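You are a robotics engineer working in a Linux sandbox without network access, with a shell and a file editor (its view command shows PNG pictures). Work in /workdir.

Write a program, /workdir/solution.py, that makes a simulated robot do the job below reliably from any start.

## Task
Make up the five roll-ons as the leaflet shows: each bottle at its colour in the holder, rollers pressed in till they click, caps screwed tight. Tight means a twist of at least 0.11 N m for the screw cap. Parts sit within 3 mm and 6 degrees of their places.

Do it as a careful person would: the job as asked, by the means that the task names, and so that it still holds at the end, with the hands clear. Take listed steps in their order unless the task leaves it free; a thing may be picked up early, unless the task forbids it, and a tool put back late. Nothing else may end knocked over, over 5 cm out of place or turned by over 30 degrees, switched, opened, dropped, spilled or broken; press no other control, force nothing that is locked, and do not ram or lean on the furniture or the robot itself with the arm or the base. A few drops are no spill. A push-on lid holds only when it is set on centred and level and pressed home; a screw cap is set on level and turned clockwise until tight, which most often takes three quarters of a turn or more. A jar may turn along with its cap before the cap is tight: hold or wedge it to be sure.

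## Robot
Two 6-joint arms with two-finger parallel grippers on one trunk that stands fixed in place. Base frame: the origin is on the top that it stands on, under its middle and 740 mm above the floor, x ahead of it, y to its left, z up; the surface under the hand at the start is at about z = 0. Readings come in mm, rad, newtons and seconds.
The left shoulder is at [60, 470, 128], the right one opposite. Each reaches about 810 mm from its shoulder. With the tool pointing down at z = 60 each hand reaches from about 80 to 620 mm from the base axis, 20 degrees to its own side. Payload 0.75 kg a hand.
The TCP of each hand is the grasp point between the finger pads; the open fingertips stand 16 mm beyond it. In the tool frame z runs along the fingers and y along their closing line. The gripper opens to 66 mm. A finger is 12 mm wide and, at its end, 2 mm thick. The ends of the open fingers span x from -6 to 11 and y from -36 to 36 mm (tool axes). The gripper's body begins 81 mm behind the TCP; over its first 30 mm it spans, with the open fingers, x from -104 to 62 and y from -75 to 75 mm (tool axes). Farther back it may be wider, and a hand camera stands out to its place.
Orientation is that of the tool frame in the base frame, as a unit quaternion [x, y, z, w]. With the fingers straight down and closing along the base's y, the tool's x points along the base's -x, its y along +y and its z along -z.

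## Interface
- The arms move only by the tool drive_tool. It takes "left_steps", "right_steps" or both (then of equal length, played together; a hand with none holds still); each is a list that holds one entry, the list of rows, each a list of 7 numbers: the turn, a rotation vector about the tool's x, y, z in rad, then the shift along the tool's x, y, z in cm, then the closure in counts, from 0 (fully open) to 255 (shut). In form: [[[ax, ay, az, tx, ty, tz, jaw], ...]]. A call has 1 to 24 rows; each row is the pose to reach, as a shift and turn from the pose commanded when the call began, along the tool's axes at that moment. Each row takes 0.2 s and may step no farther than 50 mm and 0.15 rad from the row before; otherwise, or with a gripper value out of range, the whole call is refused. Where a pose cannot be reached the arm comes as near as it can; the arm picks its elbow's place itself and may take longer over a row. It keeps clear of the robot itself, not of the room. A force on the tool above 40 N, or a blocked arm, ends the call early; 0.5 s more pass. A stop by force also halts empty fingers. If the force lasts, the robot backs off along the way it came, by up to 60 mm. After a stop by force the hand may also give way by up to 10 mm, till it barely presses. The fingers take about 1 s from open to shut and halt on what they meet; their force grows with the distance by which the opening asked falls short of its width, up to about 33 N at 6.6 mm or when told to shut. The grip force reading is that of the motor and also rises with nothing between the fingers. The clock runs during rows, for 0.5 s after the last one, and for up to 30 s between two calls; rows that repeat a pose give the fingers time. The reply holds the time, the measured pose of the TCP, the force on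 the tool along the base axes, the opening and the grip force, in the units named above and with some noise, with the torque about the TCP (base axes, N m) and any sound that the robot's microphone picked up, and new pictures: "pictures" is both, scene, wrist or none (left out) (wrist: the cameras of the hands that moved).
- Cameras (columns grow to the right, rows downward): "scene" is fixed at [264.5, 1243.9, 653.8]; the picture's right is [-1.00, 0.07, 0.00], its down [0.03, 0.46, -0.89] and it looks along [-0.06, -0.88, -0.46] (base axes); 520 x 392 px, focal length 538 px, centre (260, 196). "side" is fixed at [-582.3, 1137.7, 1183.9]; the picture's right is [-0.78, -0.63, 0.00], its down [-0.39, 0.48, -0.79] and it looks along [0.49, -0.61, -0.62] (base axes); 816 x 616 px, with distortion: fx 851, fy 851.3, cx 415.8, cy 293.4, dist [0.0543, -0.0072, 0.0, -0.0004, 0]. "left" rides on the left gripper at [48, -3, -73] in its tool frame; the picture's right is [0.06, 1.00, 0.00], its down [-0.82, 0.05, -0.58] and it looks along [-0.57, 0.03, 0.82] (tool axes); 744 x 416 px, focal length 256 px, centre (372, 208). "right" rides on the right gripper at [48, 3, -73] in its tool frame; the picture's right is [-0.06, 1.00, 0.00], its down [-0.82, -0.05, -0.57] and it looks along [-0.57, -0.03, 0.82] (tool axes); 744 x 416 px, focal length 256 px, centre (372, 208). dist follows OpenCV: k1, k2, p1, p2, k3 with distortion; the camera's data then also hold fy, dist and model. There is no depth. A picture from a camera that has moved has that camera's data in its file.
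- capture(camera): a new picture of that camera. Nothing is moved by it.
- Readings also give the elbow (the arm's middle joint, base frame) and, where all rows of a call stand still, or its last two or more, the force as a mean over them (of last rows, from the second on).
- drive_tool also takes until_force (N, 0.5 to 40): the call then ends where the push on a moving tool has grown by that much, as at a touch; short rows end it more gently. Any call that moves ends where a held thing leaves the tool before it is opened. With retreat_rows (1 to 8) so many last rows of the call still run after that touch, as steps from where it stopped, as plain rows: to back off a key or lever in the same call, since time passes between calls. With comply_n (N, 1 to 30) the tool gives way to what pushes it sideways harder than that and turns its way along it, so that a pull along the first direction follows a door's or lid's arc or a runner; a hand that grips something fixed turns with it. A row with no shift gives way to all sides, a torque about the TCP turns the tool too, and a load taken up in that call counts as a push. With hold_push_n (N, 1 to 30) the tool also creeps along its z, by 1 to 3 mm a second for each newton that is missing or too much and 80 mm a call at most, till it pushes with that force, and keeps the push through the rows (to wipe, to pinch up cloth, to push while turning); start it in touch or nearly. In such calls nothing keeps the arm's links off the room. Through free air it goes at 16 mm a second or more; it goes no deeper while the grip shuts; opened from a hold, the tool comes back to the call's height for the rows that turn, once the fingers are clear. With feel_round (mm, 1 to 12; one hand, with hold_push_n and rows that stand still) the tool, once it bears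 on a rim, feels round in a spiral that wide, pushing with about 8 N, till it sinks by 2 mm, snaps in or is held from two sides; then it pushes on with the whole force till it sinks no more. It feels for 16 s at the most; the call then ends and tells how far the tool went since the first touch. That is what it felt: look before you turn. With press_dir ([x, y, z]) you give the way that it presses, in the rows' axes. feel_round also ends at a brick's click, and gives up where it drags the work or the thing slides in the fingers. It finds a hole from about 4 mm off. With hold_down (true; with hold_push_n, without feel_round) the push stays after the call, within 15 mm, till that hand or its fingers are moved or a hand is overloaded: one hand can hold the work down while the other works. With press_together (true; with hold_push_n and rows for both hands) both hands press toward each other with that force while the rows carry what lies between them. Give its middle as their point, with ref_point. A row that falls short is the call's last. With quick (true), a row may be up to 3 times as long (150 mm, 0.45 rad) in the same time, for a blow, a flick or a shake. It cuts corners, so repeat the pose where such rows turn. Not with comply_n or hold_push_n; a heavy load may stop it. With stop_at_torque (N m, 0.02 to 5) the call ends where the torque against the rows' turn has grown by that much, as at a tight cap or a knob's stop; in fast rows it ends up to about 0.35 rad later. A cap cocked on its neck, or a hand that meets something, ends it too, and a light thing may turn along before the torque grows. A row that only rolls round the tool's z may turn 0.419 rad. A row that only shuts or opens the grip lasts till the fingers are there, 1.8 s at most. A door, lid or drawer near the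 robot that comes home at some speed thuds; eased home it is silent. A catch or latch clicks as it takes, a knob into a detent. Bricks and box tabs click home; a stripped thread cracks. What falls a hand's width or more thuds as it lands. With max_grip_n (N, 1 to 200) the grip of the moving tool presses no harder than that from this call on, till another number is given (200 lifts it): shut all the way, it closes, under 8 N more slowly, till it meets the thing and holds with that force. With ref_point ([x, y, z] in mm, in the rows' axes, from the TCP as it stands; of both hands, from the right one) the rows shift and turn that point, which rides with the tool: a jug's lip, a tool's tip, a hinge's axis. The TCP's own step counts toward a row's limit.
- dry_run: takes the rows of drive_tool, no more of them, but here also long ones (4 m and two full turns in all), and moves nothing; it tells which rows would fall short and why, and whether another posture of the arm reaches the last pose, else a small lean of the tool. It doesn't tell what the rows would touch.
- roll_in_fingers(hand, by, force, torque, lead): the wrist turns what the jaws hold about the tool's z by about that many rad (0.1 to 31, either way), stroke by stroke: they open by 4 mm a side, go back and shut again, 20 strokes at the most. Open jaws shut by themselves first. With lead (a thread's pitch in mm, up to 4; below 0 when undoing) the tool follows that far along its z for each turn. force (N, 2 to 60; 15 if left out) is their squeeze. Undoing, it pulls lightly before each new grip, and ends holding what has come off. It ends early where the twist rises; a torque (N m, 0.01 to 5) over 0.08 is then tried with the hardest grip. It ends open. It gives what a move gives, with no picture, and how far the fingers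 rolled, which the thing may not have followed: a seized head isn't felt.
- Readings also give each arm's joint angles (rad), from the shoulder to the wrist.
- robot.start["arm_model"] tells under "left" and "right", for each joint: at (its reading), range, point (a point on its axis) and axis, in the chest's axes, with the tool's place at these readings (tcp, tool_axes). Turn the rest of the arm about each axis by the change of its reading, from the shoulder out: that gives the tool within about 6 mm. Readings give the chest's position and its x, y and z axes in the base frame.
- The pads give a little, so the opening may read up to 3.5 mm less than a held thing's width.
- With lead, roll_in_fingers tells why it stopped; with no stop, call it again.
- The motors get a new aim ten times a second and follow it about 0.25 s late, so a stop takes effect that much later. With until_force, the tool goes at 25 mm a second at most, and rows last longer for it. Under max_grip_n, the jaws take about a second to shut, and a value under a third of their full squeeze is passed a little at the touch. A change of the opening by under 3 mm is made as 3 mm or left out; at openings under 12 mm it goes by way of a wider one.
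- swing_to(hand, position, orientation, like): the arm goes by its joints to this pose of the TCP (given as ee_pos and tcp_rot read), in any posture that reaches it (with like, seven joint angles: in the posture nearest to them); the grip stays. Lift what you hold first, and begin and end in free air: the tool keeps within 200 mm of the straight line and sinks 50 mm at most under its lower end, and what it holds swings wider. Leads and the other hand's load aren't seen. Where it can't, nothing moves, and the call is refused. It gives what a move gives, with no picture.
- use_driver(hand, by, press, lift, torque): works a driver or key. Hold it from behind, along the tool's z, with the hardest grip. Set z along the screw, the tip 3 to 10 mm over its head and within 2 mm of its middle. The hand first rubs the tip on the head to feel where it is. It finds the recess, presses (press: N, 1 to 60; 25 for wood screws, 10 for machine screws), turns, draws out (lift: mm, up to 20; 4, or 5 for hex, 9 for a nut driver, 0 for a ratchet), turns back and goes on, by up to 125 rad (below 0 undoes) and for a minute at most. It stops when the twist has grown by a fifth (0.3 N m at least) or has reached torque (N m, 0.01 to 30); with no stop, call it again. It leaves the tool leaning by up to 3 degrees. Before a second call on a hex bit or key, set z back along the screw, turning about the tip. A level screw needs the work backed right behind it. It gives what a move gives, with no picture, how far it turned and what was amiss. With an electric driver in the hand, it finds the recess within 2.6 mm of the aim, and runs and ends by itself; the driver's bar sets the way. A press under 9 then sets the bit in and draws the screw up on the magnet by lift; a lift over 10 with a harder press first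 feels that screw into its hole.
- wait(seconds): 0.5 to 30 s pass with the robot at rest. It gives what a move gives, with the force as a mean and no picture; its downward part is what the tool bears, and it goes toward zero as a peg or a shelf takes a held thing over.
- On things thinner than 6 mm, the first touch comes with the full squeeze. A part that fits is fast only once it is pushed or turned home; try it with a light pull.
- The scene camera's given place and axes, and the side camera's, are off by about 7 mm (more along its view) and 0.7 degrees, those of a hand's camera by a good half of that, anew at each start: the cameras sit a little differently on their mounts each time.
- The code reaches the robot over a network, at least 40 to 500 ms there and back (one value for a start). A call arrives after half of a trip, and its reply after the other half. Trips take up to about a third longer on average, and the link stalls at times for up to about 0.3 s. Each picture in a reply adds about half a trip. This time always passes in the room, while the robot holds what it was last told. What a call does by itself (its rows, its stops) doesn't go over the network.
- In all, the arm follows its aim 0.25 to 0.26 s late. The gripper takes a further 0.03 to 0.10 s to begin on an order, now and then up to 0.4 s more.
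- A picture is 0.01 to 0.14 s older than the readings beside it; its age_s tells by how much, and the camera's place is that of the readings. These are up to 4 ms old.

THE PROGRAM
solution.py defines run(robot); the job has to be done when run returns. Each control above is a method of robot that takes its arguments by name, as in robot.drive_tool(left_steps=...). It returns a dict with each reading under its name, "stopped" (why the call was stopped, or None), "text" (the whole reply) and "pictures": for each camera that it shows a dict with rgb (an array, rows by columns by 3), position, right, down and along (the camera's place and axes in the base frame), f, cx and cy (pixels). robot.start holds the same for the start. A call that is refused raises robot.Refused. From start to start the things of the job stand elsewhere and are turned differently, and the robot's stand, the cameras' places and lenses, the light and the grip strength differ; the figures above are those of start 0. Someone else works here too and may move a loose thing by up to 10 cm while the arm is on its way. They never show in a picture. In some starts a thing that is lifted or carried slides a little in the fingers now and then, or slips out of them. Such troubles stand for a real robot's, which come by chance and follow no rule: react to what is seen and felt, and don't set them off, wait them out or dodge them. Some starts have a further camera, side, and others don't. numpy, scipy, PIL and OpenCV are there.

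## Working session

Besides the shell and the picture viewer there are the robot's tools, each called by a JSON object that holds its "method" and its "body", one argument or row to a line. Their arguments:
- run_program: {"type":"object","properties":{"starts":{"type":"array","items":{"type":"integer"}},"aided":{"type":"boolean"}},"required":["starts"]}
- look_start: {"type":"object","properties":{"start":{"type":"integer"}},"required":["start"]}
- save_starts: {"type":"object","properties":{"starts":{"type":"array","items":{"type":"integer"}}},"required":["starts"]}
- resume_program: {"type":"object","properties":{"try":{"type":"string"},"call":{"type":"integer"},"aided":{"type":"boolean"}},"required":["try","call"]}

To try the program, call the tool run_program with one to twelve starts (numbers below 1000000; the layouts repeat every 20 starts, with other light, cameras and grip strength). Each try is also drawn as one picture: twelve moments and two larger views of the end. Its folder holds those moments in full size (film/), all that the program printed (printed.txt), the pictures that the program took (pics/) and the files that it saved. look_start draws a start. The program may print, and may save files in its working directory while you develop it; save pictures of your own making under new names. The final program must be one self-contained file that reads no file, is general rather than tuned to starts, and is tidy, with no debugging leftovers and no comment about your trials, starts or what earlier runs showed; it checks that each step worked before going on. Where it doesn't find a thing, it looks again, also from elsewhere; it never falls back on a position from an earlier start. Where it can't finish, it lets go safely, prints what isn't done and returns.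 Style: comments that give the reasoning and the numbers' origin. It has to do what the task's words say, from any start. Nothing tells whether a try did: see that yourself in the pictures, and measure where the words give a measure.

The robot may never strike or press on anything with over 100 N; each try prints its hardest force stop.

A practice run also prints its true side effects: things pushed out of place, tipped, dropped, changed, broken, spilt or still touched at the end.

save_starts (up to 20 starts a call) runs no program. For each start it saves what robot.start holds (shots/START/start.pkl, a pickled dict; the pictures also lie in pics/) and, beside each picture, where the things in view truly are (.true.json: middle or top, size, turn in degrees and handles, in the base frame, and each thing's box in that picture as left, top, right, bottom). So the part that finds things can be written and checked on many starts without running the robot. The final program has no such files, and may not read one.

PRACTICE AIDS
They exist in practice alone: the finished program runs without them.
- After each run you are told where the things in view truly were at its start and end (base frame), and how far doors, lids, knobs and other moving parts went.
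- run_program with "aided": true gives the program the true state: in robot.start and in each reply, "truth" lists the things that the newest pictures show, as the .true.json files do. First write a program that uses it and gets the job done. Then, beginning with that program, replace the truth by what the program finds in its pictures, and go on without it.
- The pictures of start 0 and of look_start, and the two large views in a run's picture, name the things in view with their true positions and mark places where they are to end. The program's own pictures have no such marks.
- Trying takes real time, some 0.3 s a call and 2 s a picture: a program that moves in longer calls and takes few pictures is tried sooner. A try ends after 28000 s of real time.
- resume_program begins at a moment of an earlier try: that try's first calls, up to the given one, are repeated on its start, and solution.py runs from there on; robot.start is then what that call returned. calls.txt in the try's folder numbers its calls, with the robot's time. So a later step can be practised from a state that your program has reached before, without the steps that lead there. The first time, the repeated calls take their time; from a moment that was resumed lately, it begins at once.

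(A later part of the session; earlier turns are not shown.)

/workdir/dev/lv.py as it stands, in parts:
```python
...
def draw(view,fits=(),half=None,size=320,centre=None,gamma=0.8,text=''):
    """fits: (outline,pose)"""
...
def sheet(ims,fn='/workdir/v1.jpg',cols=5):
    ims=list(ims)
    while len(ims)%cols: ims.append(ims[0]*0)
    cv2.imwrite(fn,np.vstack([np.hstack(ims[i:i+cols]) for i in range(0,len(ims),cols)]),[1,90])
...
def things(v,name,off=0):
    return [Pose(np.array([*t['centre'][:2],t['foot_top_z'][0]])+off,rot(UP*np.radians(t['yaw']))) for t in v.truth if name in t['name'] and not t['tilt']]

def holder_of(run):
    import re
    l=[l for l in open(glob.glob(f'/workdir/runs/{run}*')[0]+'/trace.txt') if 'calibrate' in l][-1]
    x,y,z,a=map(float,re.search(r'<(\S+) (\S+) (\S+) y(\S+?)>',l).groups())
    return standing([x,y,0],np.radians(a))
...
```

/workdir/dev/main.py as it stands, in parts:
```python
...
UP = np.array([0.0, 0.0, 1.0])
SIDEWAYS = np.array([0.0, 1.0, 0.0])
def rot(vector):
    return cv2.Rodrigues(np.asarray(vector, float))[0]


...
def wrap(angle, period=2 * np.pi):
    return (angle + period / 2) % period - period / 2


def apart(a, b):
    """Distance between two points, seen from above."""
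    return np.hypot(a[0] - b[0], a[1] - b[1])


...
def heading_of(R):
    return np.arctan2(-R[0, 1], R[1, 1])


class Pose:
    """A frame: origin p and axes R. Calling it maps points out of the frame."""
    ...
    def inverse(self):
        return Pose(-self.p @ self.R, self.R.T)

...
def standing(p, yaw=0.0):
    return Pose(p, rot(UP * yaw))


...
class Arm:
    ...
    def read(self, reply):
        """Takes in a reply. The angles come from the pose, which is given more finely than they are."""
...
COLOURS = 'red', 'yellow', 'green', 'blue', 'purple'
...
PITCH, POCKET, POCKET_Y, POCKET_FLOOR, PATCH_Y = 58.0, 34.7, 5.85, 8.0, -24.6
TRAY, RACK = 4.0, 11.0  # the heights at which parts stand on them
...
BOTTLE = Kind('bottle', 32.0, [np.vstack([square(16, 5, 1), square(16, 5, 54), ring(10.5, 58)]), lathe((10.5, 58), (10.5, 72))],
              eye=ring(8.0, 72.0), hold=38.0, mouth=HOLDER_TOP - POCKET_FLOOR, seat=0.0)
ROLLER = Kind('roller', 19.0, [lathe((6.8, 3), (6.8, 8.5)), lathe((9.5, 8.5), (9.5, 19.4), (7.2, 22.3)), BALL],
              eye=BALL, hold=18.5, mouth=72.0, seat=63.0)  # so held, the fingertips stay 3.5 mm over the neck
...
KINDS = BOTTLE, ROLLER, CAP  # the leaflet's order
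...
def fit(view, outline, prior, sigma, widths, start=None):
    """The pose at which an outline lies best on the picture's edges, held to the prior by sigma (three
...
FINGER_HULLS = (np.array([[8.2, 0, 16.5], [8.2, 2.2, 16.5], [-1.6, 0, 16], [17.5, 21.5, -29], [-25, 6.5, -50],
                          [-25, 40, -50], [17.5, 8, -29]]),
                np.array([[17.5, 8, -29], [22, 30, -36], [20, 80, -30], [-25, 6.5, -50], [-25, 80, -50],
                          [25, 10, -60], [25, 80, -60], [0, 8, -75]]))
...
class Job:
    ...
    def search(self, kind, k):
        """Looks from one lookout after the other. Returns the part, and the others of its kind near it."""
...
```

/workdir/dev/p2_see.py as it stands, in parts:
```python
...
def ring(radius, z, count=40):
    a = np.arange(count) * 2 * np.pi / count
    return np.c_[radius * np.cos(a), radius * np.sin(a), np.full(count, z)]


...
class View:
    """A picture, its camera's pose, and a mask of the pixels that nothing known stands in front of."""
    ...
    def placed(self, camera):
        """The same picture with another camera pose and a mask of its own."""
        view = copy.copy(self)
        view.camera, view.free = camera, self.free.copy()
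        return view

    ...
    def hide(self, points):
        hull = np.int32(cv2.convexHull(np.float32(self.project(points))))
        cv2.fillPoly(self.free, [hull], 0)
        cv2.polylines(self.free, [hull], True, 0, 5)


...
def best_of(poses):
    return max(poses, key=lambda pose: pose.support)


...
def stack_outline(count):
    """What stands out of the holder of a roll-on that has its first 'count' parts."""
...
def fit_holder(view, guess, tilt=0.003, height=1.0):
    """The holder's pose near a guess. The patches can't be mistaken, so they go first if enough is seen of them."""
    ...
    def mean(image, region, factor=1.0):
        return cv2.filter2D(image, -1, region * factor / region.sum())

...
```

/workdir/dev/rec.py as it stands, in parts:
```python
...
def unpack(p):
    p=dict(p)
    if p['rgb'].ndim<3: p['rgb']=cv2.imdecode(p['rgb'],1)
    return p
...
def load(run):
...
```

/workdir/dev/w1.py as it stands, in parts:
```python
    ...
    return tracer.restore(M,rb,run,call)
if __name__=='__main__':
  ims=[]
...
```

```bash
cd /workdir/dev && cat > x1.py <<'E'
"""dataset of grip sequences"""
from lv import *
import re,pickle,sys
from rec import load
out=[]
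num=r'(\S+) (\S+) (\S+) y(-?\d+)'
for run in sys.argv[2:]:
    L=open(f'/workdir/runs/{run}/trace.txt').read().split('\n'); seqs=[]; cur=None
    for l in L:
        m=re.search(r'close_on\((.),(\w+),<'+num+r' s.*held <(\S+) (\S+) (\S+)',l)
        if m: cur=dict(run=run,n=int(l[:4]),kind=m[2],seen=np.array(m.groups()[2:6],float),gripped=np.array(m.groups()[6:9],float),looks=[]); seqs.append(cur)
        m=re.search(r'see_base\((\w+),(\d),<'+num+'.*-> <'+num,l)
        if m and cur: cur['looks'].append((int(l[:4]),int(m[2]),np.array(m.groups()[6:],float)))
    seqs=[s for s in seqs if s['looks']]
    pics={}; last=None; tools={}
    for name,k,r in load(run):
        if name=='capture': last=r
        if name=='note' and k[0]=='view': pics[k[1]]=(k,last['pictures'][k[2]],last.get('truth'))
    for s in seqs:
        s['open']=pics[max(n for n in pics if n<s['n'])]; s['looks']=[(pics[n],k,b) for n,k,b in s['looks']][1:]; s['holder']=holder_of(run)
    out+=seqs
pickle.dump(out,open(sys.argv[1],'wb')); print(len(out))
E
python x1.py seq.pkl 026_start21 026_start22 026_start23 026_start24 026_start25 026_start28; ls -la seq.pkl
cat > x2.py <<'E'
from lv import *
import pickle,sys
S=pickle.load(open('seq.pkl','rb'))
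def mk(rec):
    (_,n,side,gap,tool,mount,kind,held),pic,truth=rec
    tool,mount=Pose(*tool),Pose(*mount); v=View(unpack(pic),tool*mount)
    for hull in FINGER_HULLS:
        for sign in(1,-1): v.hide(tool((hull+SIDEWAYS*gap/2)*[1,sign,1]))
    v.tool,v.mount,v.truth,v.held,v.n=tool,mount,truth,held and Pose(*held),n
    return v
def multi(view,outline,prior,sigma,widths,r):
    return best_of(fit(view,outline,prior,sigma,widths,Pose(prior.p+d,prior.R)) for d in [0*UP,*(ring(r,0,4) if r else [])])
def evaluate(kind,zo,hs,zb,r=0):
    E=[]; sup=[]
    for s in S:
        if s['kind']!=kind.name: continue
        o=mk(s['open']); z=s['seen'][2]
        foot=(RACK if z>6 else 0) if kind is ROLLER else (TRAY if z>2 else 0)
        kk=kind
        if kind is ROLLER and foot: kk=copy.copy(ROLLER); kk.solids=ROLLER.solids[1:]
        p=multi(o,kk.edges,standing([*s['seen'][:2],foot],np.radians(s['seen'][3])),[3,3,zo,.003,.003,.1 if kind is BOTTLE else 1e-3],(5,3,2),r)
        G=Pose(s['gripped']+o.tool.R.T@(p.p-s['seen'][:3])*[1,0,1],o.tool.R.T@standing([0,0,0],heading_of(o.tool.R)).R)
        for rec,k,b in s['looks'][-1:]:
            v=mk(rec)
            if abs(v.held.p[2]-G.p[2])>8: continue
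            h=multi(v.placed(v.mount),kind.edges,G,hs,(5,3,2),r*0.7); P=v.tool*h
            for solid in kind.solids: v.hide(P(solid))
            pocket=s['holder']*Pose([(k-2)*PITCH,POCKET_Y,POCKET_FLOOR])
            if kind is BOTTLE:
                off=s['holder'].inverse()*pocket; B=fit_holder(v,standing(b[:3],np.radians(b[3]))*off.inverse(),height=zb)*off
                th=[t for t in v.truth if 'holder' in t['name']]
                if not th: continue
                tb=(standing([*th[0]['centre'][:2],0],s['holder'].yaw)*off).p
                tr=[t for t in v.truth if t['name'].startswith(COLOURS[k])]
            else:
                B=fit(v,stack_outline(KINDS.index(kind)),standing([*b[:2],8],np.radians(b[3])),[2,2,zb,.005,.005,.05],(5,3,2))
                tb=[t for t in v.truth if t['name'].startswith(COLOURS[k])]
                if not tb: continue
                tb=np.array([*tb[0]['centre'][:2],8.])
                tr=[t for t in v.truth if kind.name in t['name'] and 'holder' not in t['name'] and apart(t['centre'],P.p)<10 and abs(t['foot_top_z'][0]-P.p[2])<9]
            if not tr: continue
            d=np.array([*tr[0]['centre'][:2],tr[0]['foot_top_z'][0]])-tb
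            E.append(rot(UP*heading_of(v.tool.R)).T@(P.p-B.p-d)); sup.append(h.support)
    E=np.array(E); np.set_printoptions(precision=2)
    print(kind.name,zo,hs,zb,r,len(E),'mean',E.mean(0),'std',E.std(0),'max',abs(E).max(0),'sup',np.percentile(sup,[0,50]),flush=True)
    return E
if __name__=='__main__':
  for kind in KINDS:
    evaluate(kind,1.5,[1,.5,1.5,.01,.02,.005],1)
    evaluate(kind,1.5,[.7,.3,1,.005,.007,.005],1,1.5)
    evaluate(kind,.2,[.7,.3,1,.005,.007,.005],1,1.5)
    evaluate(kind,.2,[.5,.3,.2,.005,.007,.005],1,1.5)
    evaluate(kind,.2,[.5,.3,.2,.005,.007,.005],.2,1.5)
E
time OMP_NUM_THREADS=1 python x2.py
```

```text
80
-rw-r--r-- 1 agent agent 117639103 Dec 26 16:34 seq.pkl
bottle 1.5 [1, 0.5, 1.5, 0.01, 0.02, 0.005] 1 0 30 mean [ 0.5   0.08 -0.31] std [1.03 0.47 0.99] max [2.39 0.96 3.05] sup [0.43 0.74]
bottle 1.5 [0.7, 0.3, 1, 0.005, 0.007, 0.005] 1 1.5 30 mean [0.45 0.11 0.08] std [1.03 0.47 0.84] max [2.35 0.99 2.41] sup [0.4  0.74]
bottle 0.2 [0.7, 0.3, 1, 0.005, 0.007, 0.005] 1 1.5 30 mean [0.48 0.12 0.01] std [1.02 0.47 0.88] max [2.39 1.14 2.49] sup [0.41 0.74]
bottle 0.2 [0.5, 0.3, 0.2, 0.005, 0.007, 0.005] 1 1.5 30 mean [0.36 0.11 0.48] std [1.02 0.47 0.97] max [2.42 0.99 4.29] sup [0.32 0.72]
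bottle 0.2 [0.5, 0.3, 0.2, 0.005, 0.007, 0.005] 0.2 1.5 30 mean [0.37 0.11 0.49] std [1.03 0.46 0.99] max [2.42 0.88 4.44] sup [0.32 0.72]
roller 1.5 [1, 0.5, 1.5, 0.01, 0.02, 0.005] 1 0 24 mean [ 0.08 -0.03 -1.15] std [0.65 0.44 0.92] max [2.07 0.83 3.17] sup [0.6 0.8]
roller 1.5 [0.7, 0.3, 1, 0.005, 0.007, 0.005] 1 1.5 24 mean [-0.1  -0.03 -0.71] std [0.64 0.44 0.69] max [2.03 0.82 1.86] sup [0.63 0.82]
roller 0.2 [0.7, 0.3, 1, 0.005, 0.007, 0.005] 1 1.5 24 mean [-0.32 -0.04 -0.47] std [0.9  0.43 0.85] max [3.36 0.84 1.84] sup [0.65 0.82]
roller 0.2 [0.5, 0.3, 0.2, 0.005, 0.007, 0.005] 1 1.5 24 mean [-0.41 -0.04 -0.26] std [0.87 0.43 0.87] max [3.08 0.84 1.74] sup [0.64 0.8 ]
roller 0.2 [0.5, 0.3, 0.2, 0.005, 0.007, 0.005] 0.2 1.5 24 mean [-0.4  -0.05 -0.29] std [0.89 0.43 0.75] max [3.08 0.84 1.34] sup [0.64 0.8 ]
cap 1.5 [1, 0.5, 1.5, 0.01, 0.02, 0.005] 1 0 15 mean [ 0.44  0.22 -0.38] std [0.32 0.5  0.63] max [1.05 0.87 1.38] sup [0.9  0.95]
cap 1.5 [0.7, 0.3, 1, 0.005, 0.007, 0.005] 1 1.5 15 mean [ 0.47  0.2  -0.38] std [0.33 0.49 0.62] max [1.06 0.89 1.37] sup [0.89 0.95]
cap 0.2 [0.7, 0.3, 1, 0.005, 0.007, 0.005] 1 1.5 15 mean [ 0.44  0.2  -0.36] std [0.33 0.49 0.62] max [1.05 0.89 1.36] sup [0.89 0.95]
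cap 0.2 [0.5, 0.3, 0.2, 0.005, 0.007, 0.005] 1 1.5 15 mean [ 0.43  0.19 -0.37] std [0.4  0.51 0.56] max [1.13 0.93 1.13] sup [0.89 0.95]
cap 0.2 [0.5, 0.3, 0.2, 0.005, 0.007, 0.005] 0.2 1.5 15 mean [ 0.42  0.19 -0.32] std [0.38 0.5  0.52] max [1.14 0.94 1.21] sup [0.89 0.95]
real	0m39.281s
user	0m38.789s
sys	0m0.143s
```

```bash
cd /workdir/dev && cat > x3.py <<'E'
from x2 import *
kind=BOTTLE; ims=[]
for s in S:
    if s['kind']!='bottle': continue
    rec,k,b=s['looks'][-1]; v=mk(rec); P=v.tool*v.held
    off=s['holder'].inverse()*s['holder']*Pose([(k-2)*PITCH,POCKET_Y,POCKET_FLOOR])
    th=[t for t in v.truth if 'holder' in t['name']]; tr=[t for t in v.truth if t['name'].startswith(COLOURS[k])]
    tb=(standing([*th[0]['centre'][:2],0],s['holder'].yaw)*off).p
    d=np.array([*tr[0]['centre'][:2],tr[0]['foot_top_z'][0]])-tb
    e=rot(UP*heading_of(v.tool.R)).T@(P.p-b[:3]-d)
    H=standing(b[:3],np.radians(b[3]))*off.inverse()
    v2=v.placed(v.camera)
    for solid in kind.solids: v2.hide(P(solid))
    H=fit_holder(v2,H)
    print(s['run'],v.n,k,e,'held',v.held.p,'grip',s['gripped'],'tilt %.1f'%np.degrees(P.tilt),tr[0]['tilt'],'H n',H.count,'sd',np.sqrt(np.diag(np.linalg.inv(H.info+np.diag([1e-3,1e-3,1,1e5,1e5,100]))))[[0,1,2]].round(2),'hd %.0f'%np.degrees(wrap(heading_of(v.tool.R)-s['holder'].yaw)))
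    if abs(e[0])>1.1:
        im=draw(v,[(kind.edges,P),(holder_outline,H)],size=380,half=150,centre=(372,140),text='%s %d e%.1f'%(s['run'][-2:],v.n,e[0])); ims.append(im)
sheet(ims[:8],cols=4)
E
python x3.py
```

```text
026_start21 52 0 [ 0.7  0.2 -0.1] held [-0.6  0.1 49.9] grip [-0.4  0.  49.1] tilt 0.5 0 H n 232 sd [0.1 0.1 0.1] hd 90
026_start21 86 1 [-0.1  0.5 -1. ] held [ 0.6  0.3 49.1] grip [ 0.5  0.  48.5] tilt 1.3 1 H n 262 sd [0.1 0.1 0.1] hd 90
026_start21 120 2 [ 0.9  0.6 -1.5] held [-0.4 -0.2 48.6] grip [-0.3  0.  47.4] tilt 0.2 0 H n 304 sd [0.1 0.1 0.1] hd 90
026_start21 157 3 [1.4 0.8 0.1] held [-0.8 -0.1 48.6] grip [-0.8  0.  48.4] tilt 1.6 1 H n 227 sd [0.1 0.1 0.1] hd 90Traceback (most recent call last):
  File "/workdir/dev/x3.py", line 17, in <module>
    im=draw(v,[(kind.edges,P),(holder_outline,H)],size=380,half=150,centre=(372,140),text='%s %d e%.1f'%(s['run'][-2:],v.n,e[0])); ims.append(im)
  File "/workdir/dev/lv.py", line 31, in draw
    im=cv2.warpAffine(view.rgb[:,:,::-1]//1,np.array([[z,0,size/2-z*c[0]],[0,z,size/2-z*c[1]]]),(size,size),flags=cv2.INTER_CUBIC)
                      ^^^^^^^^
AttributeError: 'View' object has no attribute 'rgb'
```

View /workdir/v1.jpg

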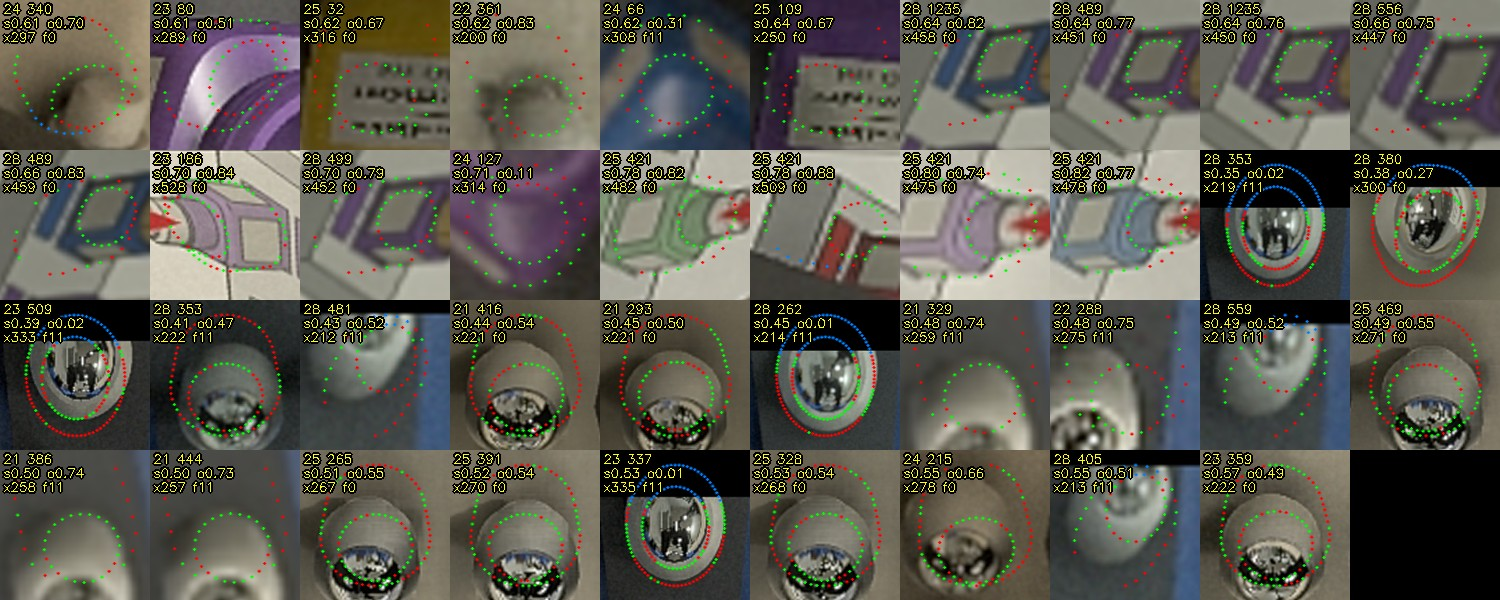

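```bash
cd /workdir/dev && sed -i "s/    v.tool,v.mount,v.truth/    v.rgb=unpack(pic)['rgb']; v.tool,v.mount,v.truth/" x2.py && python x3.py | cut -c5-150
```

```text
start21 52 0 [ 0.7  0.2 -0.1] held [-0.6  0.1 49.9] grip [-0.4  0.  49.1] tilt 0.5 0 H n 232 sd [0.1 0.1 0.1] hd 90
start21 86 1 [-0.1  0.5 -1. ] held [ 0.6  0.3 49.1] grip [ 0.5  0.  48.5] tilt 1.3 1 H n 262 sd [0.1 0.1 0.1] hd 90
start21 120 2 [ 0.9  0.6 -1.5] held [-0.4 -0.2 48.6] grip [-0.3  0.  47.4] tilt 0.2 0 H n 304 sd [0.1 0.1 0.1] hd 90
start21 157 3 [1.4 0.8 0.1] held [-0.8 -0.1 48.6] grip [-0.8  0.  48.4] tilt 1.6 1 H n 227 sd [0.1 0.1 0.1] hd 90
start21 182 4 [-0.5  0.4  0.2] held [ 4.5  0.  48.6] grip [ 4.6  0.  48.5] tilt 0.3 0 H n 78 sd [0.2 0.5 0.5] hd -0
start21 241 4 [0.8 0.1 0.9] held [ 4.2 -0.1 48.7] grip [ 3.1  0.  49.7] tilt 0.1 0 H n 62 sd [0.2 0.5 0.4] hd -1
start22 61 0 [ 1.9  0.2 -0.5] held [ 0.6 -0.  48.5] grip [ 1.   0.  47.3] tilt 0.1 1 H n 171 sd [0.1 0.1 0.1] hd 90
start22 103 1 [ 0.9  0.  -0.2] held [-0.5 -0.1 48.3] grip [ 0.4  0.  48. ] tilt 1.1 1 H n 225 sd [0.1 0.1 0.1] hd 90
start22 132 2 [ 0.3 -0.6 -1.4] held [-0.  -0.2 48.8] grip [ 0.2  0.  47.6] tilt 0.8 0 H n 276 sd [0.1 0.1 0.1] hd 90
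start22 163 3 [ 0.3  0.2 -0.9] held [ 0.1 -0.1 47.4] grip [ 0.1  0.  46.4] tilt 0.1 1 H n 218 sd [0.1 0.1 0.1] hd 90
start22 200 4 [ 0.3 -0.8 -0.5] held [ 0.4  0.1 47.8] grip [ 0.1  0.  46.7] tilt 0.2 1 H n 155 sd [0.1 0.1 0.1] hd 90
start23 67 0 [ 4.3  0.3 -0.8] held [-1.6  0.6 69.5] grip [-0.5  0.  49.1] tilt 1.3 2 H n 289 sd [0.1 0.1 0.1] hd 90
start23 127 1 [ 2.1 -0.1 -1.3] held [ 0.3 -0.  50.4] grip [-0.1  0.  49.5] tilt 0.7 1 H n 280 sd [0.1 0.1 0.1] hd 90
start23 172 2 [ 1.6 -0.4 -1.1] held [ 1.6 -0.2 47.2] grip [ 1.7  0.  45.6] tilt 0.4 1 H n 309 sd [0.1 0.1 0.1] hd 90
start23 256 3 [-0.9 -0.6 -0.6] held [ 0.3 -0.2 48.5] grip [ 0.8  0.  48.7] tilt 0.8 1 H n 234 sd [0.1 0.1 0.1] hd 89
start23 318 4 [-0.8 -0.2 -0.5] held [ 1.3 -0.2 50.6] grip [ 0.3  0.  50.5] tilt 0.1 0 H n 171 sd [0.1 0.1 0.2] hd 90
start24 58 0 [-1.6  0.7 -0.8] held [-0.4 -0.2 50.4] grip [-0.8  0.  48. ] tilt 2.3 2 H n 261 sd [0.1 0.1 0.1] hd 90
start24 84 1 [0.2 0.3 0.7] held [ 0.2  0.  46.8] grip [ 0.1  0.  47.2] tilt 1.8 1 H n 300 sd [0.1 0.1 0.1] hd 90
start24 119 2 [ 0.6  0.1 -1.1] held [-0.1 -0.2 49.1] grip [ 0.   0.  47.6] tilt 0.8 1 H n 322 sd [0.1 0.1 0.1] hd 90
start24 146 3 [ 0.  -0.6 -1. ] held [ 0.  -0.3 49.6] grip [ 0.4  0.  47.9] tilt 2.1 2 H n 238 sd [0.1 0.1 0.1] hd 90
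start24 175 4 [ 1.7  0.7 -1.4] held [ 1.1 -0.1 48.1] grip [ 0.7  0.  47.1] tilt 0.1 1 H n 175 sd [0.1 0.1 0.2] hd 90
start25 65 0 [-0.   0.1 -0.4] held [-0.6  0.3 49.5] grip [-0.8  0.  48.1] tilt 0.1 1 H n 246 sd [0.1 0.1 0.1] hd 90
start25 97 1 [ 1.1  0.4 -0.3] held [-1.1 -0.1 47.7] grip [-1.5  0.  47.7] tilt 0.3 1 H n 290 sd [0.1 0.1 0.1] hd 90
start25 131 2 [ 1.5  0.5 -1.3] held [-0.5  0.5 53.2] grip [-0.3  0.  47.4] tilt 0.1 1 H n 341 sd [0.1 0.1 0.1] hd 90
start25 165 3 [ 1.5  0.  -1.3] held [-0.5  0.3 50.8] grip [-0.2  0.  47.3] tilt 0.2 1 H n 262 sd [0.1 0.1 0.1] hd 90
start25 216 4 [ 0.7  0.1 -0.4] held [ 7.1  0.1 48.9] grip [ 7.7  0.  47.8] tilt 0.1 1 H n 86 sd [0.2 0.1 0.2] hd -90
start28 70 0 [-0.2 -0.6 -0.6] held [11.4 -0.1 47.2] grip [11.6  0.  46.3] tilt 0.2 0 H n 235 sd [0.1 0.1 0.1] hd 90
start28 101 1 [0.9 0.4 0.7] held [ 3.7 -0.1 47.4] grip [ 3.6  0.  46.5] tilt 0.3 1 H n 95 sd [0.1 0.2 0.3] hd 179
start28 140 2 [ 1.7 -0.3 -1.1] held [-1.1  0.2 49.3] grip [-0.6  0.  47.4] tilt 0.2 1 H n 308 sd [0.1 0.1 0.1] hd 89
start28 173 3 [ 2.5 -0.4 -0.7] held [ 0.4 -0.  48.6] grip [ 1.  0. 47.] tilt 0.1 1 H n 261 sd [0.1 0.1 0.1] hd 90
start28 201 4 [-1.7  0.9 -0.3] held [ 0.2 -0.2 46.2] grip [ 0.3  0.  45.7] tilt 1.4 0 H n 116 sd [0.2 0.2 0.2] hd -91
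```

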